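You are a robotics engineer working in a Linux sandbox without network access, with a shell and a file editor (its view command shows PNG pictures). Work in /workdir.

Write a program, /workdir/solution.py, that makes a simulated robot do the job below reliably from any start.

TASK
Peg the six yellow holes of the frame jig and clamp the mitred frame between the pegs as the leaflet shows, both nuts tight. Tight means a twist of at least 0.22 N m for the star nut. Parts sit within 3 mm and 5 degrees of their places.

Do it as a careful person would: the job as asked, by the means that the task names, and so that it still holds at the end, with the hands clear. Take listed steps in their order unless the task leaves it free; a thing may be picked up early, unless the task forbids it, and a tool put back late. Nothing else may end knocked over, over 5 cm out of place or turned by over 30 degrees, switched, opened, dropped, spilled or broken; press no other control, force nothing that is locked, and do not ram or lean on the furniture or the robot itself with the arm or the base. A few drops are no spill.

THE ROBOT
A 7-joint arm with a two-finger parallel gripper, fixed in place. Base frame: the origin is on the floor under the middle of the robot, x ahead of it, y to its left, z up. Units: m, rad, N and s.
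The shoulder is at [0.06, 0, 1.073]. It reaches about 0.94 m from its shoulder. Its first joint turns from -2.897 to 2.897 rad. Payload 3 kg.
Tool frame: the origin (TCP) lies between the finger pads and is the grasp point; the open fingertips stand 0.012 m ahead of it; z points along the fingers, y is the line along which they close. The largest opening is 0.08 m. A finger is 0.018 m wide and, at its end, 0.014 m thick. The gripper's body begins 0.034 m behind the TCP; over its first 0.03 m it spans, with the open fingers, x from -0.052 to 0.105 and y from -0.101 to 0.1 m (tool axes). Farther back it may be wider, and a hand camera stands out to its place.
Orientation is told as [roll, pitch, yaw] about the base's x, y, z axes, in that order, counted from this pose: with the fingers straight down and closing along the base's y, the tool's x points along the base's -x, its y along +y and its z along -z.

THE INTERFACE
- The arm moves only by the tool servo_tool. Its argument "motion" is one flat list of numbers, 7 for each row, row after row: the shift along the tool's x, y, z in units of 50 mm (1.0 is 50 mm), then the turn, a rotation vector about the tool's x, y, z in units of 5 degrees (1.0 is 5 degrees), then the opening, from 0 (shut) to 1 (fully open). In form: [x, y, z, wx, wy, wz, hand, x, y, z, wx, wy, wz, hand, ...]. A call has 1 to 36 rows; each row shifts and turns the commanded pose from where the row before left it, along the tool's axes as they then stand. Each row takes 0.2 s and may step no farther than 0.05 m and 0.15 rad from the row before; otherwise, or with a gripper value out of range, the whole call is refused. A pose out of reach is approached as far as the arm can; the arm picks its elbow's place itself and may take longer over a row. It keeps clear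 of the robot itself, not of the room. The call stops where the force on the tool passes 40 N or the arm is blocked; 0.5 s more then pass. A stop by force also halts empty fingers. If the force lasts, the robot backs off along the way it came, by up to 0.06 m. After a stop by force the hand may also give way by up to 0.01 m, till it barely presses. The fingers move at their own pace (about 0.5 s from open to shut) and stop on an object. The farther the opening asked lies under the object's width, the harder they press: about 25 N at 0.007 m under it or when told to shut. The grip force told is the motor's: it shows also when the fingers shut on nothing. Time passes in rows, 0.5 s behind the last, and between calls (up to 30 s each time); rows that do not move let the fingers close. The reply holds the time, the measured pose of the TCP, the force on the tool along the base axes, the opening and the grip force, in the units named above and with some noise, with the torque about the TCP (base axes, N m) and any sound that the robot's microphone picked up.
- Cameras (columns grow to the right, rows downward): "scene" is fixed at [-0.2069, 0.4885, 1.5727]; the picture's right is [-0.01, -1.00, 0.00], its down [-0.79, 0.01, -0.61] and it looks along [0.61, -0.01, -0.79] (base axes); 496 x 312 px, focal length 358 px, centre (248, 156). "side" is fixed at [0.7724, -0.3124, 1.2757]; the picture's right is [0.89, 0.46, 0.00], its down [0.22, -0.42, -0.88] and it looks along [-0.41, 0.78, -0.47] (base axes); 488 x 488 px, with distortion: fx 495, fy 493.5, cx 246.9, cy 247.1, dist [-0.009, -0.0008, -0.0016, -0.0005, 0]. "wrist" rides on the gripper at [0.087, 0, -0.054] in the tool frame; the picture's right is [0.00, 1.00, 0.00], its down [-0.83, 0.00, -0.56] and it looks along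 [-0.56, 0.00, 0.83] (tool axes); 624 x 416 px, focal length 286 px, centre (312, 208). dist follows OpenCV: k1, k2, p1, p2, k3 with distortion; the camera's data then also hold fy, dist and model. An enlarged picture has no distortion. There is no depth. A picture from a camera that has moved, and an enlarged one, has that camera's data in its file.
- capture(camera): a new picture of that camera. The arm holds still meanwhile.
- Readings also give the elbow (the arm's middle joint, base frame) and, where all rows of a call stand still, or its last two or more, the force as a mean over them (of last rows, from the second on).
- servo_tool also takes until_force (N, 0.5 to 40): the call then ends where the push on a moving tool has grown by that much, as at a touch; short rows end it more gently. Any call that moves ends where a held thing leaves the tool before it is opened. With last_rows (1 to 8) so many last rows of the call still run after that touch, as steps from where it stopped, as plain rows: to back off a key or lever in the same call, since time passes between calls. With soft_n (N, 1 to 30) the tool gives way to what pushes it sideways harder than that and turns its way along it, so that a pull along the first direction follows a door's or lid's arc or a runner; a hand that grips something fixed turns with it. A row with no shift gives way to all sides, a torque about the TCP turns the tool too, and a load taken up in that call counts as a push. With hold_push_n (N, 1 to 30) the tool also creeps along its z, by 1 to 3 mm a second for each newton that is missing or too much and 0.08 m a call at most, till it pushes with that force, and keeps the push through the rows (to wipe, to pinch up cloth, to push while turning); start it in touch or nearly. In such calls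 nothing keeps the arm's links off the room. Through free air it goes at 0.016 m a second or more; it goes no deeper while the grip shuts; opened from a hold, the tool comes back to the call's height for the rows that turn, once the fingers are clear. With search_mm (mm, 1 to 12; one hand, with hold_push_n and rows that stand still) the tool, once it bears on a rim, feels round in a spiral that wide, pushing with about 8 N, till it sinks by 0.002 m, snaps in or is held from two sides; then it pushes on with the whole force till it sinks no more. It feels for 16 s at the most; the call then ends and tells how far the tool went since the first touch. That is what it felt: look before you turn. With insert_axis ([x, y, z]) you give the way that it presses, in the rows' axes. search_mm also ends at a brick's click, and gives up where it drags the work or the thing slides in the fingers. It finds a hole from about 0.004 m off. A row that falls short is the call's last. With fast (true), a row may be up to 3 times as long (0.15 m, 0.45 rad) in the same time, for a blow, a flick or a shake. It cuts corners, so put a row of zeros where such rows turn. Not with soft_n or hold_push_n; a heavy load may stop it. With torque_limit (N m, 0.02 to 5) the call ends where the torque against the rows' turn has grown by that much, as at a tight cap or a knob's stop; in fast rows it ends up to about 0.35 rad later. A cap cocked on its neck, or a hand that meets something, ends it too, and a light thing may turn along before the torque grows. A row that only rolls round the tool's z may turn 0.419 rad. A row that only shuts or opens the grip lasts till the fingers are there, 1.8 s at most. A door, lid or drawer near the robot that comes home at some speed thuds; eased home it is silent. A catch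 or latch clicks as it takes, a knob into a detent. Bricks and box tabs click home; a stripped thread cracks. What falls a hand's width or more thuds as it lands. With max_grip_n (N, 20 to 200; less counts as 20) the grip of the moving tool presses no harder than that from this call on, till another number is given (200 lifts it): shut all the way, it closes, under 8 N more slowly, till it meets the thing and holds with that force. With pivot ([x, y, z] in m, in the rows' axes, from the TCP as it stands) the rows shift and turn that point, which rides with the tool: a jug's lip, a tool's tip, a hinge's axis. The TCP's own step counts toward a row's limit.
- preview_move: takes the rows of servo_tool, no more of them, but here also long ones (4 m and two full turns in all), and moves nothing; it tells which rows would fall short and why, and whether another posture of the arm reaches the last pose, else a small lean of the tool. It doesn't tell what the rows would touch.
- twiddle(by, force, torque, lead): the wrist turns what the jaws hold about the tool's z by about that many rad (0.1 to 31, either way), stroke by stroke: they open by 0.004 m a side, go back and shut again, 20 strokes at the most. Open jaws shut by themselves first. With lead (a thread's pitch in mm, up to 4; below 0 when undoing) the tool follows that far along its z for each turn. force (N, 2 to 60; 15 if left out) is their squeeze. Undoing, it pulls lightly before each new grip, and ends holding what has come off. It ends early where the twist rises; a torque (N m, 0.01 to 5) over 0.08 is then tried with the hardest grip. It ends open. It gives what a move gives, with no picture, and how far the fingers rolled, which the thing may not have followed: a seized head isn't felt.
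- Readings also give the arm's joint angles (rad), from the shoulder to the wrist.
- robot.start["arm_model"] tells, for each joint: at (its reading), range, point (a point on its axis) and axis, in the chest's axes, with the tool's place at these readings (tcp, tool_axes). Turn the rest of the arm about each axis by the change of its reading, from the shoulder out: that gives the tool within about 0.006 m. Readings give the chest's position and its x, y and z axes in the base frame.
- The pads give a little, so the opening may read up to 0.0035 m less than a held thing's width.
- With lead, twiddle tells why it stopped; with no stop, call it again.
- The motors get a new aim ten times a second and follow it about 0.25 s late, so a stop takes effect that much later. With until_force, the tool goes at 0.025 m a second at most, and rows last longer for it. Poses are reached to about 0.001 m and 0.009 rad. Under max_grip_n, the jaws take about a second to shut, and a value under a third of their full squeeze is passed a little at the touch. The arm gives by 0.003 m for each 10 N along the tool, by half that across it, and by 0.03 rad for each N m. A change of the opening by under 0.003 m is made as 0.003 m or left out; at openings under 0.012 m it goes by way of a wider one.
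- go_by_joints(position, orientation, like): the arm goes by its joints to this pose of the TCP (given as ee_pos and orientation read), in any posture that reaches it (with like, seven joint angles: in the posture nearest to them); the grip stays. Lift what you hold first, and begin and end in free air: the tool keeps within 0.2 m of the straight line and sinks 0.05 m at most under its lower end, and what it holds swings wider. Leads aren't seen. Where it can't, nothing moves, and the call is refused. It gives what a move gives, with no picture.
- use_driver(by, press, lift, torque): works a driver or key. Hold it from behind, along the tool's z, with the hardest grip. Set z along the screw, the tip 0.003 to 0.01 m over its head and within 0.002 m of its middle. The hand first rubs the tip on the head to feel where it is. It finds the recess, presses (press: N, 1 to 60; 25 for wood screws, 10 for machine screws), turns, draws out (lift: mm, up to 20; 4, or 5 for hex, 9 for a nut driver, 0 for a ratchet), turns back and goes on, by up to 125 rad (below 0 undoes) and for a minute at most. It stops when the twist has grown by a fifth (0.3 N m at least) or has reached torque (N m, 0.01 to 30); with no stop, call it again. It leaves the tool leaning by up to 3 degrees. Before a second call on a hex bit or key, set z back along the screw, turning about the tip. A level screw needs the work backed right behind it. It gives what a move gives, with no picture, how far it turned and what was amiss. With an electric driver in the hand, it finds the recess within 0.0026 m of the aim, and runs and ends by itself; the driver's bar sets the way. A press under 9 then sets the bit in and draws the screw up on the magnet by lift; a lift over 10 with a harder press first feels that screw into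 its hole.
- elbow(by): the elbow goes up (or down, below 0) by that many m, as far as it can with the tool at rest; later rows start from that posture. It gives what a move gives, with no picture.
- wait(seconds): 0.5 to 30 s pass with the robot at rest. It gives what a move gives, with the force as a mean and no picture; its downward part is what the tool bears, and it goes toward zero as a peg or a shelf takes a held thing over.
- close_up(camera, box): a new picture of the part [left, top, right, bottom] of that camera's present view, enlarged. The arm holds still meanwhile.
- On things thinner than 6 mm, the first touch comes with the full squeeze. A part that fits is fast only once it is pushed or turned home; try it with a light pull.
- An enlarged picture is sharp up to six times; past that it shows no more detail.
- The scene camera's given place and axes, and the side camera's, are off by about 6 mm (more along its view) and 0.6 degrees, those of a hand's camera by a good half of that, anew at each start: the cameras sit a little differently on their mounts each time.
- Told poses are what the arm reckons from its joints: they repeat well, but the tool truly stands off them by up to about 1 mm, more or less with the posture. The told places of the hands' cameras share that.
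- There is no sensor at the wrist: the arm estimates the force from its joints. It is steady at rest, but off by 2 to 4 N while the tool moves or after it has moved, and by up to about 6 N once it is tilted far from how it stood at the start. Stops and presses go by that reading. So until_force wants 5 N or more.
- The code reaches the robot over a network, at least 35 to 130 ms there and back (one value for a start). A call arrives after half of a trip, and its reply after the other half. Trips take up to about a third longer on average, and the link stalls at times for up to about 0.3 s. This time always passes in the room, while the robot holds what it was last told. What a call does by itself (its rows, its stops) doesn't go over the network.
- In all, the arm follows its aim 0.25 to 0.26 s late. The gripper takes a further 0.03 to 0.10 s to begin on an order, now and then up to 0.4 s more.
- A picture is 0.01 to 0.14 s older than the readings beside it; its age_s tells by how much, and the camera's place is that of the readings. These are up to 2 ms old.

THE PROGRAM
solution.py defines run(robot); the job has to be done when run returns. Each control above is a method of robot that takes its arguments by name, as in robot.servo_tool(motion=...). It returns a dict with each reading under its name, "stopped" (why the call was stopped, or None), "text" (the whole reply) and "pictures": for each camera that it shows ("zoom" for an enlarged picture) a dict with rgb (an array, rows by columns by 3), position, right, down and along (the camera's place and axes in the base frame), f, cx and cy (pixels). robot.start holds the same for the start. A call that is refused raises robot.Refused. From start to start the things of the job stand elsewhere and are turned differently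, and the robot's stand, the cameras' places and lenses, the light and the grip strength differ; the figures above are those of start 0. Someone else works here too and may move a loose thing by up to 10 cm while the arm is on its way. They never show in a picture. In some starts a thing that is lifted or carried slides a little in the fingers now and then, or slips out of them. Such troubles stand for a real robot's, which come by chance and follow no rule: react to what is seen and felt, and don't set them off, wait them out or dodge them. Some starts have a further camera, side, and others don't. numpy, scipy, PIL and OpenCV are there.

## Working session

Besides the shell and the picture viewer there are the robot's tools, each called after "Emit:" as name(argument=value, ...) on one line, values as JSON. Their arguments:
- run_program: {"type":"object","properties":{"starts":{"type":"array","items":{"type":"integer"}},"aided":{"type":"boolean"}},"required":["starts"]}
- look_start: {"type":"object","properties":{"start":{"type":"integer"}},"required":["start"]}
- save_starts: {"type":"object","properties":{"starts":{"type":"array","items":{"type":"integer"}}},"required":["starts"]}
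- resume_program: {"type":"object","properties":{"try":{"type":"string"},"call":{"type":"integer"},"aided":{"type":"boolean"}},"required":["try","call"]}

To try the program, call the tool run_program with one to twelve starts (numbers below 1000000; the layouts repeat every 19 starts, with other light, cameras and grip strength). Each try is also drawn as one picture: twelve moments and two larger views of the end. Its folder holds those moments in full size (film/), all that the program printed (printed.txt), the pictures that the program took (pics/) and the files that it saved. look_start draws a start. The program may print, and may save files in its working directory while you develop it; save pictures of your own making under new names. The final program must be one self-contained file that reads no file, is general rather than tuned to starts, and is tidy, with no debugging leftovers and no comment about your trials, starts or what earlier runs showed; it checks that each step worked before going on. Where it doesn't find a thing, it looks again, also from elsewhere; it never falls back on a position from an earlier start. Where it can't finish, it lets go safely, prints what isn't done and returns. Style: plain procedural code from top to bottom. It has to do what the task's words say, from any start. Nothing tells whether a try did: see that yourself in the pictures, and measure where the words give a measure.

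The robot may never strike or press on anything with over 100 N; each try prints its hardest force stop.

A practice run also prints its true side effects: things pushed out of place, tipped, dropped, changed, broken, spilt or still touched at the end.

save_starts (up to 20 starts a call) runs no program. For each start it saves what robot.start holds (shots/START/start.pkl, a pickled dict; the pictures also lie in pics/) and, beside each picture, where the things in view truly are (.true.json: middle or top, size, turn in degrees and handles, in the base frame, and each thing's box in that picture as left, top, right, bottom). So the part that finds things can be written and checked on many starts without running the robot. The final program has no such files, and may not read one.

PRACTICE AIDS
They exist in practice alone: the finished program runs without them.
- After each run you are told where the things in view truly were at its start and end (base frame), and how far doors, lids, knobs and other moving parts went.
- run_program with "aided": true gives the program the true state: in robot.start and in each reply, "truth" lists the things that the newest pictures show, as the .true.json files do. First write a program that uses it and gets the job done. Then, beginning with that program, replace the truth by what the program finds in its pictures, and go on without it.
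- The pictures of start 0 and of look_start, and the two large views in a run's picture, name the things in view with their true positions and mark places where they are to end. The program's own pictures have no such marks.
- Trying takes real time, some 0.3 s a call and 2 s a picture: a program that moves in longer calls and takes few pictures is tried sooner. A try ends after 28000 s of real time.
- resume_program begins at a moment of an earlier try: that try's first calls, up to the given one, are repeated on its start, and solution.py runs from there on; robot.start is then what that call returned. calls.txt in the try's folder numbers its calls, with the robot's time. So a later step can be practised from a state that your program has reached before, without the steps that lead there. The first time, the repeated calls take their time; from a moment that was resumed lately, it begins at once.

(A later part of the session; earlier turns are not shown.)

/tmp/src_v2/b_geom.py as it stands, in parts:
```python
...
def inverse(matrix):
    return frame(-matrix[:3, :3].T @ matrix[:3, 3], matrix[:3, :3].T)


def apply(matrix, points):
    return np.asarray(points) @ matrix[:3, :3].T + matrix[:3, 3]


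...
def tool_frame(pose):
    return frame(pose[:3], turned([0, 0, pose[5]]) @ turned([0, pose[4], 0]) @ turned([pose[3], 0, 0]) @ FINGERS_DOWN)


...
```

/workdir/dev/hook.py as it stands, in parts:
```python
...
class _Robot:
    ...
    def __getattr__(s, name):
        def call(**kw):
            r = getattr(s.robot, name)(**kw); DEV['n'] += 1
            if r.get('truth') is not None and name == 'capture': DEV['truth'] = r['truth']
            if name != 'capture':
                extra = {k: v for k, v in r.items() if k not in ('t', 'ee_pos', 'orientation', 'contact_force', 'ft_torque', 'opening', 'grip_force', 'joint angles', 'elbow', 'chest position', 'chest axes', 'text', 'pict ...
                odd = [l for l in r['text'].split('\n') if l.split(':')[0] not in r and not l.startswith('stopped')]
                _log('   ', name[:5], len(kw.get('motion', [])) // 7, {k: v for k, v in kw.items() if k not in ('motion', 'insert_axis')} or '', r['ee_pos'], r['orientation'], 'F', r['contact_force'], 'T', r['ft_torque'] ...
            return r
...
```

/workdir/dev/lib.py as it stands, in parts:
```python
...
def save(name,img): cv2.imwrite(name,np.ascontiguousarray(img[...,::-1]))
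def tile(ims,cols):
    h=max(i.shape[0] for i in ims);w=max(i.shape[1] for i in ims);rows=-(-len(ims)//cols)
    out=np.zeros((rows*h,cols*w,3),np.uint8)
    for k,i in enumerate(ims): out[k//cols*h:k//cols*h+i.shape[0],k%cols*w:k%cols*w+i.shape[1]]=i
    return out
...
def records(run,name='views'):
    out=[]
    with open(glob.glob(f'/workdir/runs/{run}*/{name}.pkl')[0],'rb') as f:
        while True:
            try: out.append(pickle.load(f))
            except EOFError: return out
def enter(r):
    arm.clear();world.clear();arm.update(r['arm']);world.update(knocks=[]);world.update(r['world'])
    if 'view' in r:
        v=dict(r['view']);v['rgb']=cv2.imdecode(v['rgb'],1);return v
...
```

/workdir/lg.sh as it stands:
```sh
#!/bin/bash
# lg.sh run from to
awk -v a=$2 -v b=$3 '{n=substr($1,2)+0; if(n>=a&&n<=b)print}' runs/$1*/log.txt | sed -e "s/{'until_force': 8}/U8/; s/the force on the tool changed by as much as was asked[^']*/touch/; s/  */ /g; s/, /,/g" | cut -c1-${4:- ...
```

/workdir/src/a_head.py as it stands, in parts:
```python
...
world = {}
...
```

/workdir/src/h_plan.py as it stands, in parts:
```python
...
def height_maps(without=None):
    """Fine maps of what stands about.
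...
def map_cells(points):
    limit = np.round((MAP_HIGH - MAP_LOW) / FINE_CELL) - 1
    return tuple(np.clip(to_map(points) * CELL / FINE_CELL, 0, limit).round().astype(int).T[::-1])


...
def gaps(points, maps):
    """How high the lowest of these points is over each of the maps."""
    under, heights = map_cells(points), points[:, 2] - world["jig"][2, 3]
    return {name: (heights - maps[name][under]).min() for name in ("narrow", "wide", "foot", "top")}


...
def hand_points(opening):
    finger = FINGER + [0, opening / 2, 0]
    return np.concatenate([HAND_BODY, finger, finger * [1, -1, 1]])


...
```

```bash
cd /workdir; grep -v "     " runs/024_start12/log.txt | grep -vE "peg|bridge|nut" | cut -c1-170; grep -n "40 N\|force on the tool pass\|blocked" runs/024_start23/log.txt | cut -c1-330
```

```text
[16 t21] SURVEY (427.2 485 780.5 0 0 -45) mount (0.6 1.2 3.1 0.3 0.3 -0.2) missing [] 5.0s
[95 t130] NEXT long tube real 188
[95 t130] PICK long tube (-155.2 155 -30.4 0 0 -6.7) grip (4 0 7 10.8 0 179.7) 0.03600000000000002
[97 t133] CONFIRM long tube 1 False (0 0 0 0 0 0) 0.0 [-0.18  1.  ]
[103 t142] CONFIRM long tube 3 False (0 0 0 0 0 0) 0.0 [-0.03  3.  ]
[103 t142] TROUBLE the long tube is not where it was
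[103 t142] LOOK AGAIN
[109 t152] FOUND long tube (-104.8 158.4 -30.4 0 0 -6.5) 1.0 true [ 0.8 -1.  -0.1] tilt 0
[109 t152] REVIEW missing [] 3.5s
[109 t152] NEXT long tube real 220
[109 t152] PICK long tube (-104.8 158.4 -30.4 0 0 -6.5) grip (0 0 7 10.8 0 179.7) 0.03600000000000002
[111 t159] CONFIRM long tube 1 True (-0.8 0.7 -0.3 0 0 0) 0.89 [0.98 1.  ]
[117 t168] HOLD long tube (0.6 0.1 -0.1 0 0.1 0.1) fits 104 0.99 1.0 jig (0.1 -0.1 0 0 0 0) part (0.3 -52 59.4 0.2 0.1 0.1) true [ 0.9 -0.4  0.1] tilt 0
[124 t178] CHECK long tube 0 True (-0.1 -0.4 -0.2 0 0 0.7) 0.48 true [ 0.6 -1.1 -0.5] tilt 0
[124 t178] NEXT long tube real 255
[124 t178] PICK long tube (-315.2 96.5 -30.4 0 0 -58.1) grip (0 0 7 0 6.9 0) 0.036000000000000004
[126 t186] CONFIRM long tube 1 True (1.2 0.2 0.3 0 0 -0.1) 0.93 [1. 1.]
[132 t196] HOLD long tube (-0.5 0 0.1 0 0 0) fits 4 0.99 1.0 jig (0 0.6 0.6 0 0 0.1) part (1 52.1 59.7 -0.1 -0.1 -179.7) true [-1.1 -0.2 -0.7] tilt 0
[139 t207] CHECK long tube 1 True (-0.2 -0.1 -0.2 0 0 -0.2) 0.65 true [ 0.6 -0.2 -1. ] tilt 0
[139 t207] NEXT short tube real 296
[139 t207] PICK short tube (-300.4 -113.7 -30 0 0 91.3) grip (20 0 9 0 6.9 0) 0.03
[141 t210] CONFIRM short tube 1 True (1.1 -1.2 -0.4 0 0 -0.6) 0.92 [0.99 1.  ]
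[147 t219] HOLD short tube (-0.4 0 0 0 0.1 0) fits 4 0.95 0.96 jig (0 -0.2 -0.2 0 0 0.1) part (77 -1 59 0.1 -0.3 89.7) true [-0.3 -0.6 -0.3] tilt 0
[157 t234] CHECK short tube 0 True (0 -1.1 -0.1 0 0 -0.6) 0.7 true [ 0.5 -1.4 -0.3] tilt 0
[157 t234] NEXT short tube real 343
[157 t234] PICK short tube (-349.3 -122.4 -30 0 0 88.2) grip (20 0 9 10.8 0 179.7) 0.03600000000000001
[159 t241] CONFIRM short tube 1 True (-0.7 -0.3 -0.1 0 0 0) 0.91 [1.   0.95]
[162 t245] TROUBLE the fingers came down on something at the short tube
[162 t245] LOOK AGAIN
[168 t255] REVIEW missing [] 0.1s
[168 t255] NEXT short tube real 371
[168 t255] PICK short tube (-349.2 -122.7 -30.5 0 0 87.8) grip (20 0 9 0 6.9 0) 0.036000000000000004
[170 t258] CONFIRM short tube 1 True (1.6 -0.8 -0.4 0 0 -0.4) 0.92 [0.99 1.  ]
[176 t270] HOLD short tube (-0.2 0.1 0.1 0 -0.1 0) fits 4 0.95 1.0 jig (-0.4 -0.4 -0.1 0 0 0) part (-76.8 1.2 59.8 -0.2 0 -90.2) true [-0.5  0.6 -0.1] tilt 0
[186 t284] CHECK short tube 1 True (-0.1 -1 -0.2 0 0 -0.3) 0.74 true [ 0.8  0.6 -0.4] tilt 0
[243 t674] END real 1024
126:[117 t184]     servo 23 {'hold_push_n': 9} [0.4912, 0.5779, 0.773] [-0.002, 0.302, -2.361] F [-1.2, 0.0, 1.3] T [0.09, -0.02, -0.21] o 0.0298 {'stopped': 'stopped in row 23: the force on the tool passed its limit at 40 N (the readings are from after the stop); the commanded pose is now the measured one', 'stops so far': '1, 
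127:[118 t189]     servo 3  [0.4915, 0.5778, 0.8235] [-0.002, 0.304, -2.36] F [-1.6, -0.2, 1.9] T [-0.06, -0.02, -0.28] o 0.0298 {'stops so far': '1, the hardest at 40 N'} 
129:[119 t191]     servo 25  [0.4847, 0.5693, 0.962] [0.005, 0.347, 0.928] F [0.7, 1.7, 0.4] T [-0.23, 0.07, 0.02] o 0.08 {'stops so far': '1, the hardest at 40 N'} 
130:[121 t196]     servo 8  [0.4942, 0.568, 0.9613] [-0.002, 0.351, 1.831] F [0.4, 1.7, -0.1] T [-0.2, 0.16, -0.03] o 0.08 {'stops so far': '1, the hardest at 40 N'} 
131:[123 t199]     servo 15  [0.4814, 0.5768, 0.9618] [0.0, 0.351, 0.03] F [0.3, 1.1, 0.2] T [-0.09, -0.05, -0.03] o 0.08 {'stops so far': '1, the hardest at 40 N'} 
139:[125 t202]     servo 20  [0.4992, 0.5817, 0.8124] [0.004, 0.002, 2.36] F [-0.7, -0.2, 1.2] T [-0.15, -0.01, 0.08] o 0.0356 {'stops so far': '1, the hardest at 40 N'} 
141:[127 t211]     servo 1  [0.4993, 0.582, 0.8015] [0.002, 0.002, 2.367] F [-1.2, 0.2, 1.4] T [-0.02, -0.13, 0.14] o 0.0356 {'stops so far': '1, the hardest at 40 N'} 
142:[128 t212]     servo 10 {'until_force': 8} [0.4996, 0.5817, 0.7622] [0.002, 0.002, 2.367] F [-0.9, -0.3, 1.4] T [-0.03, -0.11, 0.09] o 0.0356 {'stops so far': '1, the hardest at 40 N'} 
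143:[129 t214]     servo 1  [0.4997, 0.5816, 0.7623] [0.002, 0.002, 2.367] F [-0.6, -0.3, 1.3] T [-0.04, -0.09, 0.07] o 0.0196 {'stops so far': '1, the hardest at 40 N'} 
144:[130 t215]     servo 3  [0.4992, 0.582, 0.8111] [0.0, 0.0, 2.365] F [0.4, 0.2, -1.1] T [-0.04, 0.04, -0.09] o 0.0196 {'stops so far': '1, the hardest at 40 N'} 
145:[131 t216]     servo 10  [0.4997, 0.4145, 0.8528] [0.0, 0.006, 2.358] F [0.3, 0.8, -1.0] T [-0.1, -0.07, -0.01] o 0.0196 {'stops so far': '1, the hardest at 40 N'} 
147:[133 t219]     servo 1  [0.4992, 0.4139, 0.8438] [0.0, 0.006, 2.358] F [-0.6, -0.2, -0.7] T [0.06, -0.07, 0.2] o 0.0196 {'stops so far': '1, the hardest at 40 N'} 
148:[134 t220]     servo 10 {'until_force': 8} [0.4996, 0.4141, 0.8037] [0.0, 0.006, 2.358] F [-0.3, -0.1, -0.1] T [-0.05, -0.05, 0.11] o 0.0196 {'stops so far': '1, the hardest at 40 N'} 
149:[135 t223]     servo 3 {'until_force': 8} [0.5005, 0.4153, 0.8043] [0.0, 0.006, 2.36] F [-1.8, -1.6, -0.3] T [-0.07, -0.11, -0.03] o 0.0196 {'stops so far': '1, the hardest at 40 N'} 
150:[136 t224]     servo 1  [0.5009, 0.416, 0.8045] [0.0, 0.006, 2.36] F [-0.2, 0.1, 1.0] T [-0.24, 0.07, -0.02] o 0.0268 {'stops so far': '1, the hardest at 40 N'} 
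151:[137 t225]     servo 3  [0.501, 0.4152, 0.8545] [0.002, 0.006, 2.358] F [0.1, 0.2, 1.0] T [-0.01, 0.02, -0.3] o 0.0268 {'stops so far': '1, the hardest at 40 N'} 
152:[138 t227]     servo 14  [0.51, 0.4247, 0.905] [0.0, 0.347, 0.752] F [1.8, 2.6, 0.8] T [-0.21, 0.24, -0.02] o 0.08 {'stops so far': '1, the hardest at 40 N'} 
156:[140 t230]     servo 10  [0.2991, 0.3017, 0.8102] [-0.004, -0.124, 1.724] F [-0.5, 2.0, 1.8] T [-0.19, 0.01, -0.03] o 0.0356 {'stops so far': '1, the hardest at 40 N'} 
158:[142 t233]     servo 1  [0.299, 0.3012, 0.7993] [-0.004, -0.122, 1.722] F [-0.4, 0.6, 0.6] T [-0.02, -0.03, 0.0] o 0.0356 {'stops so far': '1, the hardest at 40 N'} 
159:[143 t234]     servo 10 {'until_force': 8} [0.2992, 0.3014, 0.7591] [0.004, -0.119, 1.728] F [0.0, 1.0, 1.9] T [-0.08, 0.03, 0.04] o 0.0356 {'stops so far': '1, the hardest at 40 N'} 
160:[144 t237]     servo 1  [0.2992, 0.3014, 0.7591] [0.004, -0.119, 1.728] F [-0.1, 1.0, 2.1] T [-0.02, 0.07, 0.05] o 0.0196 {'stops so far': '1, the hardest at 40 N'} 
161:[145 t238]     servo 3  [0.2992, 0.3012, 0.8091] [0.004, -0.117, 1.728] F [-0.9, -0.3, -0.1] T [-0.08, -0.02, -0.18] o 0.0196 {'stops so far': '1, the hardest at 40 N'} 
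162:[146 t239]     servo 14  [0.394, 0.4188, 0.8485] [0.002, -0.114, 0.786] F [-0.8, -0.1, -0.4] T [-0.05, 0.15, 0.13] o 0.0196 {'stops so far': '1, the hardest at 40 N'} 
164:[148 t243]     servo 2  [0.3935, 0.4176, 0.844] [0.002, 0.021, 0.784] F [-0.6, 0.0, -0.6] T [-0.1, -0.03, 0.08] o 0.0196 {'stops so far': '1, the hardest at 40 N'} 
165:[149 t244]     servo 7 {'until_force': 8} [0.3932, 0.4178, 0.8216] [0.002, 0.019, 0.785] F [-0.2, 1.0, 0.6] T [-0.1, 0.08, 0.16] o 0.0196 {'stops so far': '1, the hardest at 40 N'} 
166:[150 t246]     servo 6  [0.3975, 0.4226, 0.821] [0.002, 0.019, 0.785] F [-1.4, 0.8, 0.6] T [-0.21, -0.15, -0.02] o 0.0196 {'stops so far': '1, the hardest at 40 N'} 
167:[151 t248]     servo 6  [0.3955, 0.4208, 0.8276] [0.002, -0.26, 0.784] F [-0.3, -0.5, 0.1] T [-0.07, -0.08, -0.04] o 0.0196 {'stops so far': '1, the hardest at 40 N'} 
168:[152 t250]     servo 5 {'until_force': 8} [0.3963, 0.4203, 0.8159] [0.002, -0.258, 0.782] F [-1.0, 0.0, -0.6] T [-0.01, -0.05, 0.02] o 0.0196 {'stops so far': '1, the hardest at 40 N'} 
169:[153 t251]     servo 6  [0.3914, 0.4167, 0.8153] [0.002, -0.258, 0.782] F [-0.7, 0.7, -0.1] T [-0.01, 0.03, -0.16] o 0.0196 {'stops so far': '1, the hardest at 40 N'} 
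170:[154 t253]     servo 7 {'until_force': 8} [0.3943, 0.4191, 0.7993] [0.003, -0.122, 0.784] F [0.4, 0.8, 4.2] T [-0.19, 0.12, 0.07] o 0.0196 {'stops so far': '1, the hardest at 40 N'} 
171:[155 t255]     servo 1  [0.3942, 0.4193, 0.7983] [0.003, -0.122, 0.784] F [-0.4, -0.2, 2.1] T [-0.17, 0.0, 0.06] o 0.0266 {'stops so far': '1, the hardest at 40 N'} 
172:[156 t256]     servo 3  [0.3941, 0.4188, 0.8482] [0.003, -0.122, 0.784] F [-0.4, -0.3, 1.1] T [-0.06, -0.02, -0.1] o 0.0266 {'stops so far': '1, the hardest at 40 N'} 
176:[158 t258]     servo 19  [0.1701, 0.5302, 0.8088] [0.0, 0.122, 2.454] F [0.5, 0.8, 0.2] T [-0.09, 0.12, 0.07] o 0.0356 {'stops so far': '1, the hardest at 40 N'} 
178:[160 t263]     servo 1  [0.1704, 0.5302, 0.7987] [0.002, 0.122, 2.454] F [-0.9, 0.2, 0.3] T [-0.02, -0.06, 0.21] o 0.0356 {'stops so far': '1, the hardest at 40 N'} 
179:[161 t264]     servo 10 {'until_force': 8} [0.1701, 0.53, 0.7593] [0.0, 0.122, 2.454] F [-1.1, -0.2, 0.9] T [-0.04, -0.01, 0.11] o 0.0356 {'stops so far': '1, the hardest at 40 N'} 
180:[162 t266]     servo 1  [0.1703, 0.5302, 0.7589] [0.0, 0.122, 2.447] F [-0.2, 1.0, 2.8] T [-0.11, -0.03, 0.1] o 0.0196 {'stops so far': '1, the hardest at 40 N'} 
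181:[163 t267]     servo 3  [0.1704, 0.5299, 0.8083] [0.002, 0.12, 2.445] F [-0.5, 0.4, -0.6] T [-0.1, 0.05, -0.15] o 0.0196 {'stops so far': '1, the hardest at 40 N'} 
182:[164 t268]     servo 19  [0.5308, 0.3385, 0.8493] [-0.001, 0.119, 0.789] F [0.0, 0.3, -1.2] T [-0.04, 0.02, 0.07] o 0.0196 {'stops so far': '1, the hardest at 40 N'} 
184:[166 t273]     servo 2  [0.5328, 0.3393, 0.8447] [0.0, -0.017, 0.789] F [-1.2, 0.7, -0.6] T [-0.07, -0.11, 0.03] o 0.0196 {'stops so far': '1, the hardest at 40 N'} 
185:[167 t274]     servo 7 {'until_force': 8} [0.5326, 0.3391, 0.8207] [0.002, -0.017, 0.789] F [0.2, 0.6, -0.6] T [-0.15, 0.1, 0.05] o 0.0196 {'stops so far': '1, the hardest at 40 N'} 
186:[168 t276]     servo 6  [0.5294, 0.3353, 0.8211] [0.002, -0.017, 0.789] F [-0.8, 1.0, 0.1] T [-0.15, 0.05, 0.03] o 0.0196 {'stops so far': '1, the hardest at 40 N'} 
187:[169 t278]     servo 6  [0.5303, 0.3363, 0.828] [0.004, 0.26, 0.791] F [0.2, 0.9, -1.4] T [-0.02, 0.08, 0.01] o 0.0196 {'stops so far': '1, the hardest at 40 N'} 
188:[170 t280]     servo 5 {'until_force': 8} [0.5302, 0.337, 0.8156] [0.004, 0.26, 0.791] F [0.7, 1.5, -0.5] T [-0.12, 0.08, 0.18] o 0.0196 {'stops so far': '1, the hardest at 40 N'} 
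189:[171 t282]     servo 6  [0.5347, 0.3404, 0.8152] [0.002, 0.26, 0.791] F [-1.6, -2.4, 0.0] T [-0.24, -0.12, 0.03] o 0.0196 {'stops so far': '1, the hardest at 40 N'} 
190:[172 t283]     servo 7 {'until_force': 8} [0.5324, 0.3385, 0.799] [-0.002, 0.12, 0.789] F [-0.2, 0.5, 3.3] T [-0.42, 0.25, 0.21] o 0.0196 {'stops so far': '1, the hardest at 40 N'} 
191:[173 t286]     servo 1  [0.5322, 0.3383, 0.7975] [-0.002, 0.12, 0.789] F [0.9, 1.7, 0.2] T [-0.15, 0.18, 0.14] o 0.0256 {'stops so far': '1, the hardest at 40 N'} 
192:[174 t286]     servo 3  [0.5317, 0.338, 0.8478] [-0.002, 0.121, 0.787] F [0.1, 0.2, -0.3] T [-0.03, 0.03, -0.13] o 0.0256 {'stops so far': '1, the hardest at 40 N'} 
196:[176 t288]     servo 18  [0.5839, 0.1471, 0.8042] [-0.001, 0.001, -1.328] F [-0.7, 0.1, 0.1] T [-0.05, 0.06, 0.01] o 0.0376 {'stops so far': '1, the hardest at 40 N'} 
198:[178 t292]     servo 1  [0.5835, 0.1478, 0.7944] [-0.001, 0.001, -1.328] F [0.5, -0.6, 0.1] T [0.01, 0.1, 0.08] o 0.0376 {'stops so far': '1, the hardest at 40 N'} 
199:[179 t293]     servo 10 {'until_force': 8} [0.5839, 0.1479, 0.7537] [-0.001, 0.001, -1.326] F [-1.1, 0.4, 1.2] T [-0.11, -0.03, 0.12] o 0.0376 {'stops so far': '1, the hardest at 40 N'} 
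200:[180 t296]     servo 1  [0.5839, 0.1479, 0.7536] [-0.001, 0.001, -1.326] F [-1.1, 0.4, 1.1] T [-0.17, -0.06, 0.13] o 0.0216 {'stops so far': '1, the hardest at 40 N'} 
201:[181 t297]     servo 3  [0.5834, 0.1484, 0.8035] [-0.001, 0.001, -1.326] F [-0.7, 1.0, -0.7] T [-0.09, 0.02, -0.21] o 0.0216 {'stops so far': '1, the hardest at 40 N'} 
202:[182 t298]     servo 23  [0.4344, 0.4073, 0.8635] [-0.003, 0.0, 0.789] F [-0.3, 0.7, -0.8] T [-0.14, 0.03, 0.05] o 0.0216 {'stops so far': '1, the hardest at 40 N'} 
204:[184 t303]     servo 1  [0.4335, 0.4066, 0.8488] [-0.003, 0.007, 0.787] F [0.3, 1.3, -1.2] T [-0.07, 0.1, 0.02] o 0.0216 {'stops so far': '1, the hardest at 40 N'} 
205:[185 t305]     servo 9 {'until_force': 8} [0.4336, 0.4062, 0.8136] [-0.005, 0.007, 0.787] F [-1.2, 1.0, -0.3] T [-0.06, -0.09, 0.1] o 0.0216 {'stops so far': '1, the hardest at 40 N'} 
206:[186 t307]     servo 1  [0.4334, 0.4064, 0.813] [0.0, 0.007, 0.787] F [-1.4, 1.0, 0.8] T [-0.09, -0.07, 0.02] o 0.0288 {'stops so far': '1, the hardest at 40 N'} 
207:[187 t308]     servo 3  [0.4335, 0.4061, 0.8628] [0.0, 0.007, 0.787] F [0.2, 0.5, 0.2] T [-0.11, -0.02, -0.18] o 0.0288 {'stops so far': '1, the hardest at 40 N'} 
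211:[189 t309]     servo 13  [0.4898, 0.1828, 0.804] [0.002, 0.002, 0.804] F [1.2, 0.0, 0.7] T [-0.07, 0.12, -0.11] o 0.0376 {'stops so far': '1, the hardest at 40 N'} 
213:[191 t313]     servo 1  [0.4897, 0.1827, 0.7945] [0.002, 0.002, 0.806] F [-0.8, -0.3, 0.7] T [0.1, -0.05, 0.04] o 0.0376 {'stops so far': '1, the hardest at 40 N'} 
214:[192 t314]     servo 10 {'until_force': 8} [0.4896, 0.1826, 0.7541] [0.002, 0.0, 0.806] F [0.0, 1.2, 0.7] T [-0.08, 0.11, 0.15] o 0.0376 {'stops so far': '1, the hardest at 40 N'} 
215:[193 t316]     servo 1  [0.4895, 0.1827, 0.754] [0.002, 0.0, 0.806] F [0.0, 1.3, 0.7] T [0.01, 0.06, 0.09] o 0.0216 {'stops so far': '1, the hardest at 40 N'} 
216:[194 t317]     servo 3  [0.4893, 0.1826, 0.8043] [0.002, 0.002, 0.805] F [-0.2, 1.2, -1.5] T [-0.22, 0.01, -0.02] o 0.0216 {'stops so far': '1, the hardest at 40 N'} 
217:[195 t319]     servo 10  [0.4851, 0.3447, 0.8644] [0.0, 0.0, 0.791] F [-1.0, 1.6, -0.3] T [-0.26, 0.01, 0.1] o 0.0216 {'stops so far': '1, the hardest at 40 N'} 
219:[197 t321]     servo 1  [0.4848, 0.3441, 0.8489] [-0.003, 0.009, 0.782] F [-1.2, 0.5, -0.8] T [-0.11, -0.14, 0.13] o 0.0216 {'stops so far': '1, the hardest at 40 N'} 
220:[198 t322]     servo 10 {'until_force': 8} [0.4847, 0.3444, 0.8137] [-0.002, 0.004, 0.782] F [-0.7, 1.7, 3.0] T [-0.22, -0.01, 0.12] o 0.0216 {'stops so far': '1, the hardest at 40 N'} 
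221:[199 t325]     servo 1  [0.4846, 0.3444, 0.8129] [-0.002, 0.004, 0.79] F [-1.1, 1.3, 0.2] T [-0.2, -0.15, 0.11] o 0.0276 {'stops so far': '1, the hardest at 40 N'} 
222:[200 t326]     servo 3  [0.485, 0.3439, 0.8628] [-0.002, 0.004, 0.79] F [-0.1, -0.7, 1.3] T [-0.11, 0.1, -0.11] o 0.0276 {'stops so far': '1, the hardest at 40 N'} 
226:[202 t327]     servo 7  [0.647, 0.2809, 0.8066] [0.004, -0.004, 1.307] F [-0.5, 0.3, -0.1] T [-0.03, 0.06, -0.04] o 0.0468 {'stops so far': '1, the hardest at 40 N'} 
228:[204 t330]     servo 1  [0.6475, 0.2806, 0.7957] [0.002, -0.004, 1.29] F [-0.8, 0.5, 0.5] T [-0.12, -0.06, 0.16] o 0.0468 {'stops so far': '1, the hardest at 40 N'} 
229:[205 t331]     servo 10 {'until_force': 8} [0.6476, 0.2808, 0.7568] [0.002, -0.004, 1.29] F [-0.9, 0.8, -0.2] T [-0.11, -0.12, 0.11] o 0.0468 {'stops so far': '1, the hardest at 40 N'} 
230:[206 t333]     servo 1  [0.6476, 0.2809, 0.7568] [0.002, -0.003, 1.286] F [-0.4, 1.2, 0.1] T [-0.17, -0.09, 0.14] o 0.0328 {'stops so far': '1, the hardest at 40 N'} 
231:[207 t335]     servo 3  [0.6472, 0.2804, 0.8059] [0.004, 0.004, 1.284] F [-0.2, 0.7, -0.4] T [-0.08, 0.05, -0.05] o 0.0328 {'stops so far': '1, the hardest at 40 N'} 
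232:[208 t336]     servo 9  [0.4338, 0.4074, 0.8828] [0.002, -0.005, 0.784] F [-0.3, 0.5, -0.3] T [-0.03, -0.04, -0.12] o 0.0328 {'stops so far': '1, the hardest at 40 N'} 
234:[210 t339]     servo 1  [0.4334, 0.4061, 0.8683] [0.002, -0.005, 0.786] F [-0.3, 0.6, 0.5] T [-0.17, -0.07, 0.12] o 0.0328 {'stops so far': '1, the hardest at 40 N'} 
235:[211 t340]     servo 8 {'until_force': 8} [0.4342, 0.4064, 0.8404] [0.001, -0.002, 0.785] F [-0.3, 0.5, 1.2] T [-0.25, 0.01, 0.16] o 0.0328 {'stopped': "stopped in row 8: the force on the tool changed by as much as was asked; the commanded pose now lies on the row's line, as far along as the tool got", 'stops so far': '1, th
236:[212 t342]     twidd 0 {'by': 31, 'lead': 1.25, 'torque': 0.4} [0.4348, 0.4066, 0.8376] [-0.012, -0.007, -1.501] F [-0.7, 0.9, 0.4] T [-0.1, -0.05, -0.11] o 0.0512 {'stops so far': '1, the hardest at 40 N', 'fingers rolled': 17.977, 'strokes': 7} 
237:[213 t406]     twidd 0 {'by': 31, 'lead': 1.25, 'torque': 0.4} [0.4346, 0.4067, 0.8343] [-0.007, 0.002, -1.517] F [-0.7, 0.2, -0.3] T [-0.07, 0.02, -0.04] o 0.0512 {'stops so far': '1, the hardest at 40 N', 'fingers rolled': 15.708, 'strokes': 6} 
238:[214 t467]     twidd 0 {'by': 31, 'lead': 1.25, 'torque': 0.4} [0.4345, 0.4069, 0.8336] [0.002, 0.005, 0.143] F [0.1, 0.2, 0.5] T [-0.11, -0.03, -0.01] o 0.0512 {'stopped': 'the twist at the wrist rose to the torque asked for', 'stops so far': '1, the hardest at 40 N', 'fingers rolled': 5.48, 'strokes': 5} 
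239:[215 t513]     servo 3  [0.4343, 0.4062, 0.8833] [0.0, 0.005, 0.143] F [-0.8, 1.1, -0.3] T [-0.21, 0.02, -0.14] o 0.0512 {'stops so far': '1, the hardest at 40 N'} 
243:[217 t514]     servo 29  [0.6357, 0.406, 0.8059] [-0.002, 0.0, -2.869] F [-0.1, 0.9, 0.5] T [-0.1, -0.03, -0.11] o 0.0472 {'stops so far': '1, the hardest at 40 N'} 
245:[219 t521]     servo 1  [0.6362, 0.4059, 0.7966] [-0.003, 0.002, -2.843] F [-0.7, -0.1, 0.1] T [-0.14, 0.01, 0.08] o 0.0472 {'stops so far': '1, the hardest at 40 N'} 
246:[220 t522]     servo 10 {'until_force': 8} [0.6364, 0.406, 0.7564] [-0.002, 0.002, -2.843] F [0.2, -0.2, 0.7] T [-0.05, 0.08, 0.05] o 0.0472 {'stops so far': '1, the hardest at 40 N'} 
247:[221 t525]     servo 1  [0.6362, 0.4063, 0.7564] [0.003, -0.005, -2.834] F [0.0, 0.7, 0.9] T [-0.18, 0.03, -0.03] o 0.0332 {'stops so far': '1, the hardest at 40 N'} 
248:[222 t526]     servo 3  [0.6359, 0.406, 0.8058] [0.003, -0.002, -2.835] F [-0.4, -0.6, -0.9] T [0.08, 0.06, -0.12] o 0.0332 {'stops so far': '1, the hardest at 40 N'} 
249:[223 t527]     servo 7  [0.4905, 0.3495, 0.8818] [0.005, -0.005, -2.358] F [-0.5, 0.8, 1.0] T [-0.1, -0.01, 0.02] o 0.0332 {'stops so far': '1, the hardest at 40 N'} 
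251:[225 t529]     servo 1  [0.491, 0.3505, 0.8673] [0.003, 0.0, -2.357] F [-0.5, -0.8, 0.8] T [0.12, 0.02, 0.06] o 0.0332 {'stops so far': '1, the hardest at 40 N'} 
252:[226 t530]     servo 8 {'until_force': 8} [0.4911, 0.35, 0.8397] [0.002, -0.002, -2.357] F [-2.7, -3.8, 3.4] T [-0.06, 0.09, 0.23] o 0.0332 {'stops so far': '1, the hardest at 40 N'} 
253:[227 t533]     twidd 0 {'by': 31, 'lead': 1.25, 'torque': 0.4} [0.4912, 0.3501, 0.8363] [0.011, -0.005, -1.492] F [-0.1, -0.4, 0.7] T [-0.01, -0.06, 0.0] o 0.0512 {'stops so far': '1, the hardest at 40 N', 'fingers rolled': 21.118, 'strokes': 7} 
254:[228 t597]     twidd 0 {'by': 31, 'lead': 1.25, 'torque': 0.4} [0.4917, 0.35, 0.8331] [-0.007, -0.005, -1.667] F [0.3, 0.6, 1.5] T [-0.25, 0.02, -0.13] o 0.0512 {'stops so far': '1, the hardest at 40 N', 'fingers rolled': 15.882, 'strokes': 6} 
255:[229 t660]     twidd 0 {'by': 31, 'lead': 1.25, 'torque': 0.4} [0.4912, 0.3504, 0.8348] [-0.002, 0.006, 1.195] F [-0.3, 0.1, 0.3] T [-0.04, 0.23, -0.12] o 0.0512 {'stopped': 'the twist at the wrist rose to the torque asked for', 'stops so far': '1, the hardest at 40 N', 'fingers rolled': 7.592, 'strokes': 6} 
256:[230 t718]     servo 3  [0.4915, 0.3502, 0.8852] [-0.002, 0.004, 1.194] F [-1.1, -0.4, -0.2] T [-0.05, -0.05, -0.21] o 0.0512 {'stops so far': '1, the hardest at 40 N'} 
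258:[232 t719]     servo 3  [0.4915, 0.3499, 0.985] [-0.002, 0.004, 1.194] F [0.0, -0.3, -0.1] T [0.03, 0.11, -0.21] o 0.08 {'stops so far': '1, the hardest at 40 N'} 
```

View /workdir/runs/024_start12/film.png

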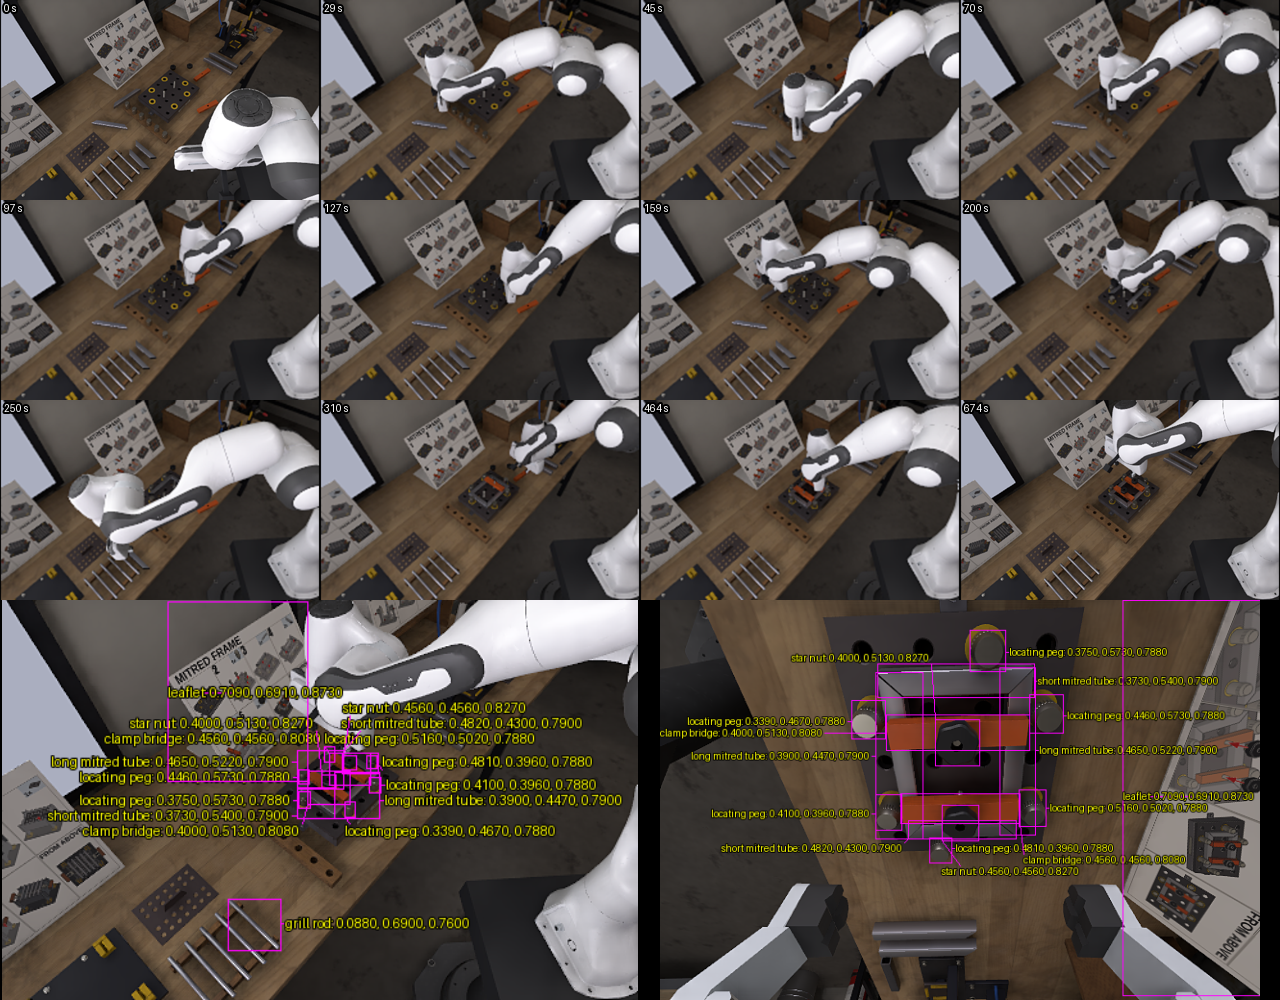

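```bash
cd /workdir && sed -i "s/k.startswith(('joints allow', 'stopped in'))/k.startswith(('joints allow', 'stopped in', 'stops so far'))/" dev/hook.py && sed -i "s/| cut -c1-\${4:-210}/| sed -e \"s\/'stops so far': '[^']*'\/\/\" | cut -c1-\${4:-210}/" lg.sh && ./lg.sh 024_start12 158 173 170; cat dev/lib.py | head -90
```

```text
[158 t234] servo 30 [0.1079,0.659,0.8094] [0.0,-0.119,-2.386] F [-0.3,0.3,1.8] T [-0.23,-0.18,-0.03] o 0.0356 
[159 t241] CONFIRM short tube 1 True (-0.7 -0.3 -0.1 0 0 0) 0.91 [1. 0.95]
[160 t241] servo 1 [0.108,0.6584,0.8] [0.0,-0.119,-2.386] F [-0.4,0.6,-0.2] T [-0.21,0.1,0.08] o 0.0356 
[161 t242] servo 10 U8 [0.1078,0.6593,0.776] [0.0,-0.119,-2.386] F [1.7,0.1,0.8] T [-0.05,0.16,0.04] o 0.0356 {'stopped': "stopped in row 7: touch's line,as far along as 
[162 t244] servo 3 [0.1078,0.6584,0.8261] [0.0,-0.119,-2.387] F [0.0,0.8,0.3] T [-0.29,-0.12,-0.13] o 0.0356 
[162 t245] TROUBLE the fingers came down on something at the short tube
[162 t245] LOOK AGAIN
[163 t245] servo 20 [0.1069,0.6487,0.9618] [0.002,0.347,1.498] F [2.1,0.2,-1.2] T [-0.05,0.03,-0.05] o 0.0799 
[165 t250] servo 8 [0.1153,0.6516,0.962] [0.005,0.347,2.4] F [1.7,1.8,-1.5] T [-0.39,0.0,0.16] o 0.0799 
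[167 t252] servo 15 [0.1003,0.6526,0.9614] [0.0,0.351,0.595] F [1.2,0.2,1.1] T [-0.18,0.22,0.13] o 0.0799 
[168 t255] REVIEW missing [] 0.1s
[168 t255] NEXT short tube real 371
[168 t255] PICK short tube (-349.2 -122.7 -30.5 0 0 87.8) grip (20 0 9 0 6.9 0) 0.036000000000000004
[169 t255] servo 5 [0.1079,0.6594,0.8094] [0.0,0.12,0.747] F [1.5,0.3,0.3] T [-0.16,0.23,0.06] o 0.0356 
[170 t258] CONFIRM short tube 1 True (1.6 -0.8 -0.4 0 0 -0.4) 0.92 [0.99 1. ]
[171 t258] servo 1 [0.1108,0.6592,0.7985] [0.002,0.119,0.738] F [1.0,-1.3,0.1] T [0.06,-0.01,0.21] o 0.0356 
[172 t258] servo 10 U8 [0.1108,0.6601,0.7584] [0.001,0.119,0.74] F [-0.4,-0.2,0.6] T [-0.21,-0.02,0.13] o 0.0356 
[173 t261] servo 1 [0.1108,0.6601,0.7585] [0.002,0.12,0.74] F [-0.2,0.0,0.4] T [-0.27,0.02,0.15] o 0.0196 
import sys,pickle,time,glob,json;sys.path.insert(0,'/workdir')
for f in sorted(glob.glob('/workdir/src/[a-y]_*.py')): exec(compile(open(f).read(),f,'exec'))
from tr import truth
np.set_printoptions(suppress=True,linewidth=200)
def load_survey(i):
    p=sorted(glob.glob(f'/workdir/runs/*_start{i}/survey.pkl'))[-1]
    d=pickle.load(open(p,'rb'));arm.clear();world.clear();arm.update(d['arm']);return d
def true_jig(i):
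    T=truth(i%19);P=np.array([t['centre'] for t in T if 'peg' in t['name']]);yaw=[t['yaw'] for t in T if 'peg' in t['name']][0]
    K=level_frame(*P.mean(0)[:2],0,np.radians(yaw));return K@frame([0.195,0.02,0.78])
def save(name,img): cv2.imwrite(name,np.ascontiguousarray(img[...,::-1]))
def tile(ims,cols):
    h=max(i.shape[0] for i in ims);w=max(i.shape[1] for i in ims);rows=-(-len(ims)//cols)
    out=np.zeros((rows*h,cols*w,3),np.uint8)
    for k,i in enumerate(ims): out[k//cols*h:k//cols*h+i.shape[0],k%cols*w:k%cols*w+i.shape[1]]=i
    return out
KIND={'locating peg':'peg','long mitred tube':'long tube','short mitred tube':'short tube','clamp bridge':'bridge','star nut':'nut'}
def true_parts(T):
    return [(KIND[t['name']],level_frame(*t['centre'],np.radians(t['yaw']+(90 if t['name'] in('clamp bridge','star nut') else 0)))) for t in T if t['name'] in KIND]
def overlay(view,items,zoom=3,crop=None,gamma=0.7):
    im=cv2.resize((255*(view['rgb']/255)**gamma).astype(np.uint8),None,fx=zoom,fy=zoom,interpolation=cv2.INTER_CUBIC)
    for kind,m in items:
        e=jig_edges() if kind=='jig' else edges_of(kind)(view,m)
        for u,v in (project(view,apply(m,e[:,:3]))+0.5)*zoom-0.5:
            if abs(u)<1e4 and abs(v)<1e4: cv2.circle(im,(int(round(u)),int(round(v))),1 if zoom>3 else 0,(0,255,0),-1)
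    if crop:
        x,y,h=crop;x=int(np.clip(x,h,624-h));y=int(np.clip(y,h,416-h));im=im[(y-h)*zoom:(y+h)*zoom,(x-h)*zoom:(x+h)*zoom]
    return im
def setup(i):
    d=load_survey(i);J,M=calibrate(d['views'],d['jig']);arm['mount']=M
    for v in d['views']: v['camera']=v['told']@M
    world.update(jig=J,parts=[],knocks=[]);learn_wood(d['views']);return d['views']
PERIOD={'peg':1e-6,'nut':math.pi/3,'bridge':math.pi}
def compare(kind,m,TP):
    t=min((x for k,x in TP if k==kind),key=lambda x:np.linalg.norm(x[:3,3]-m[:3,3]))
    return np.r_[(m[:3,3]-t[:3,3])*1000,np.degrees(wrap(heading(m)-heading(t),PERIOD.get(kind,2*math.pi)))]
def describe(g):
    if g is None: return 'NONE'
    c,G,o=g;p=Rotation.from_matrix(G[:3,:3]@FINGERS_DOWN).as_euler('xyz');return f'c{c:.1f} s{G[0,3]*1000:.0f} p{p[1]:.2f} o{o*1000:.0f}'
def map_image():
    m=height_maps();im=np.dstack([(m['narrow'][::2,::2]+0.04)*2500,(m['top'][::2,::2]+0.04)*2500,world['bench']*90.]);return np.clip(im,0,255).astype(np.uint8)[::-1]
def records(run,name='views'):
    out=[]
    with open(glob.glob(f'/workdir/runs/{run}*/{name}.pkl')[0],'rb') as f:
        while True:
            try: out.append(pickle.load(f))
            except EOFError: return out
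def enter(r):
    arm.clear();world.clear();arm.update(r['arm']);world.update(knocks=[]);world.update(r['world'])
    if 'view' in r:
        v=dict(r['view']);v['rgb']=cv2.imdecode(v['rgb'],1);return v
def v6(m): return np.r_[m[:3,3]*1000,np.degrees(Rotation.from_matrix(m[:3,:3]).as_rotvec())].round(1)
def truth_rel(r,J,word=''):
    return [(t['name'][:5],*(apply(inverse(J),t['centre'])*1000).round(1).tolist(),round(t['yaw']-math.degrees(heading(J))),t['tilt']) for t in r['truth'] or [] if word in t['name'] and t['name'] in KIND]
def held_frame(v): return v['tool']@inverse(arm['held']['grip'])
def run_survey(run):
    RR=records(run);views=[enter(r) for r in RR[:8]];enter(records(run,'states')[0]);world.pop('rack',None);world.pop('clutter',None)
    for v in views: v['camera']=v['told']@arm['mount']
    world['parts']=[];return views
def rel(m): return v6(inverse(world['jig'])@m)
RUNS=['010_start0']+[f'011_start{i}' for i in range(1,5)]+[f'020_start{i}' for i in range(5,15)]
def true_of(r,kind,m):
    ts=[t for t in r['truth'] or [] if KIND.get(t['name'])==kind]
    return min(ts,key=lambda t:np.linalg.norm(t['centre']-m[:3,3])) if ts else None
```

```bash
cd /workdir && cat > dev/y1.py <<'E'
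from lib import *
RR=records('024_start12');S=records('024_start12','states')
ims=[]
for r in RR:
    if r['n'] in (159,164,170): 
        v=enter(r);ims.append((255*(v['rgb']/255)**0.7).astype(np.uint8))
s=[s for s in S if s['n']==157][0];enter(s)
m=height_maps();
im=np.dstack([(m['narrow']+0.04)*2500,(m['top']+0.04)*4000,(m['foot']+0.04)*4000]);im=np.clip(im,0,255).astype(np.uint8)
r=[r for r in RR if r['n']==159][0]
tool=tool_frame([0.1078,0.6593,0.7594,0,-0.119,-2.386]);P=apply(tool,hand_points(0.036));P=P[P[:,2]<0.80]
c=map_cells(P);im[c]=(255,255,255)
im=im[::-1][350:650,50:350];ims.append(cv2.resize(im,(416,416),interpolation=cv2.INTER_NEAREST))
save('/tmp/a.png',tile(ims,2))
print(gaps(apply(tool,hand_points(0.036)),m))
for t in r['truth']: print(t['name'],(apply(inverse(world['jig']),t['centre'])*1000).round(),t['size'])
E
cd dev && python y1.py
```

```text
{'narrow': np.float64(0.005947023301418164), 'wide': np.float64(0.005947023301418164), 'foot': np.float64(0.005947023301418164), 'top': np.float64(-0.011113041365163112)}
locating peg [ 51. -75.   8.] [0.025, 0.025, 0.052]
locating peg [51. 75.  8.] [0.025, 0.025, 0.052]
locating peg [-50. -75.   8.] [0.025, 0.025, 0.052]
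locating peg [101. -25.   8.] [0.025, 0.025, 0.052]
locating peg [-99.  25.   8.] [0.025, 0.025, 0.052]
locating peg [-49.  75.   8.] [0.025, 0.025, 0.052]
long mitred tube [ 0. 53. 10.] [0.174, 0.02, 0.02]
long mitred tube [ -0. -52.  10.] [0.174, 0.02, 0.02]
short mitred tube [78. -1. 10.] [0.124, 0.02, 0.02]
short mitred tube [-348. -122.  -30.] [0.124, 0.02, 0.02]
clamp bridge [236. -44. -32.] [0.022, 0.116, 0.016]
clamp bridge [  78. -188.  -32.] [0.022, 0.116, 0.016]
star nut [168. 112. -29.] [0.034, 0.034, 0.022]
star nut [240.  46. -29.] [0.034, 0.034, 0.022]
grill rod [-384.  -96.  -20.] [0.15, 0.01, 0.01]
grill rod [-424.  -95.  -20.] [0.15, 0.01, 0.01]
```

View /tmp/a.png

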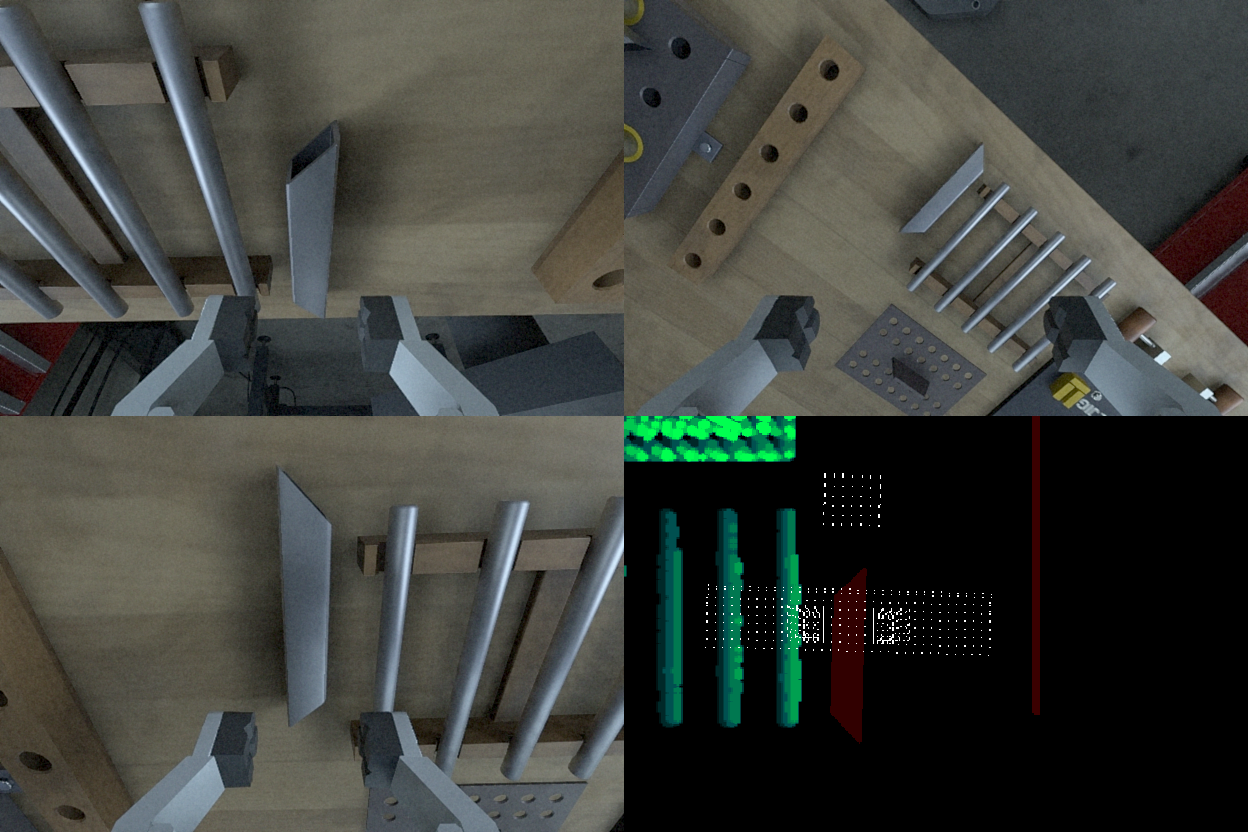

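```bash
cd /workdir && ls runs/024_start12/film runs/024_start12/pics | head -30 | tr '\n' ' '; ./lg.sh 024_start12 174 178 150; cat > dev/y2.py <<'E'
from lib import *
from PIL import Image
fs=sorted(glob.glob('/workdir/runs/024_start12/film/*'))
ims=[np.array(Image.open(f).convert('RGB')) for f in fs[7:10]];print(fs[7:10],ims[0].shape)
h,w=ims[0].shape[:2]
ims=[cv2.resize(i[int(h*.6):,int(w*.1):int(w*.6)],None,fx=1.5,fy=1.5) for i in ims]
RR=records('024_start12')
for r in RR:
    if r['n'] in (166,168):
        v=enter(r);ims.append((255*(v['rgb']/255)**0.7).astype(np.uint8)[60:360,100:580])
    for t in r['truth']:
        if 'rod' in t['name'] and r['n'] in (159,164,170,176): print(r['n'],t['centre'],t['yaw'])
save('/tmp/a.png',tile(ims,3))
E
cd dev && python y2.py
```

```text
runs/024_start12/film: 00_0s.png 01_29s.png 02_45s.png 03_70s.png 04_97s.png 05_127s.png 06_159s.png 07_200s.png 08_250s.png 09_310s.png 10_464s.png 11_674s.png  runs/024_start12/pics: 000_scene.json 000_scene.png 000_side.json 000_side.png 000_wrist.json 000_wrist.png 002_wrist.json 002_wrist.png 005_wrist.json 005_wrist.png 007_wrist.json 007_wrist.png 009_wrist.json 009_wrist.png 012_wrist.json [174 t262] servo 3 [0.1108,0.6592,0.8083] [0.0,0.119,0.74] F [0.6,0.5,-1.1] T [-0.25,0.16,-0.05] o 0.0196 
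[175 t263] servo 31 [0.358,0.5251,0.8489] [-0.002,0.119,-2.361] F [0.9,0.7,-1.9] T [-0.29,0.08,0.16] o 0.0196 
[176 t270] HOLD short tube (-0.2 0.1 0.1 0 -0.1 0) fits 4 0.95 1.0 jig (-0.4 -0.4 -0.1 0 0 0) part (-76.8 1.2 59.8 -0.2 0 -90.2) true [-0.5 0.6 -0.1] 
[177 t270] servo 2 [0.3553,0.5244,0.8443] [0.004,-0.018,-2.352] F [0.9,1.1,-0.1] T [-0.35,-0.07,0.14] o 0.0196 
[178 t271] servo 7 U8 [0.3561,0.524,0.822] [0.003,-0.016,-2.356] F [0.4,-2.1,0.8] T [-0.12,-0.16,0.06] o 0.0196 
['/workdir/runs/024_start12/film/07_200s.png', '/workdir/runs/024_start12/film/08_250s.png', '/workdir/runs/024_start12/film/09_310s.png'] (400, 640, 3)
159 [0.088, 0.689, 0.76] 45.0
159 [0.06, 0.718, 0.76] 45.0
164 [0.088, 0.69, 0.76] 45.0
164 [0.06, 0.718, 0.76] 45.0
170 [0.088, 0.69, 0.76] 45.0
170 [0.06, 0.718, 0.76] 45.0
176 [0.088, 0.69, 0.76] 45.0
176 [0.06, 0.718, 0.76] 45.0
```

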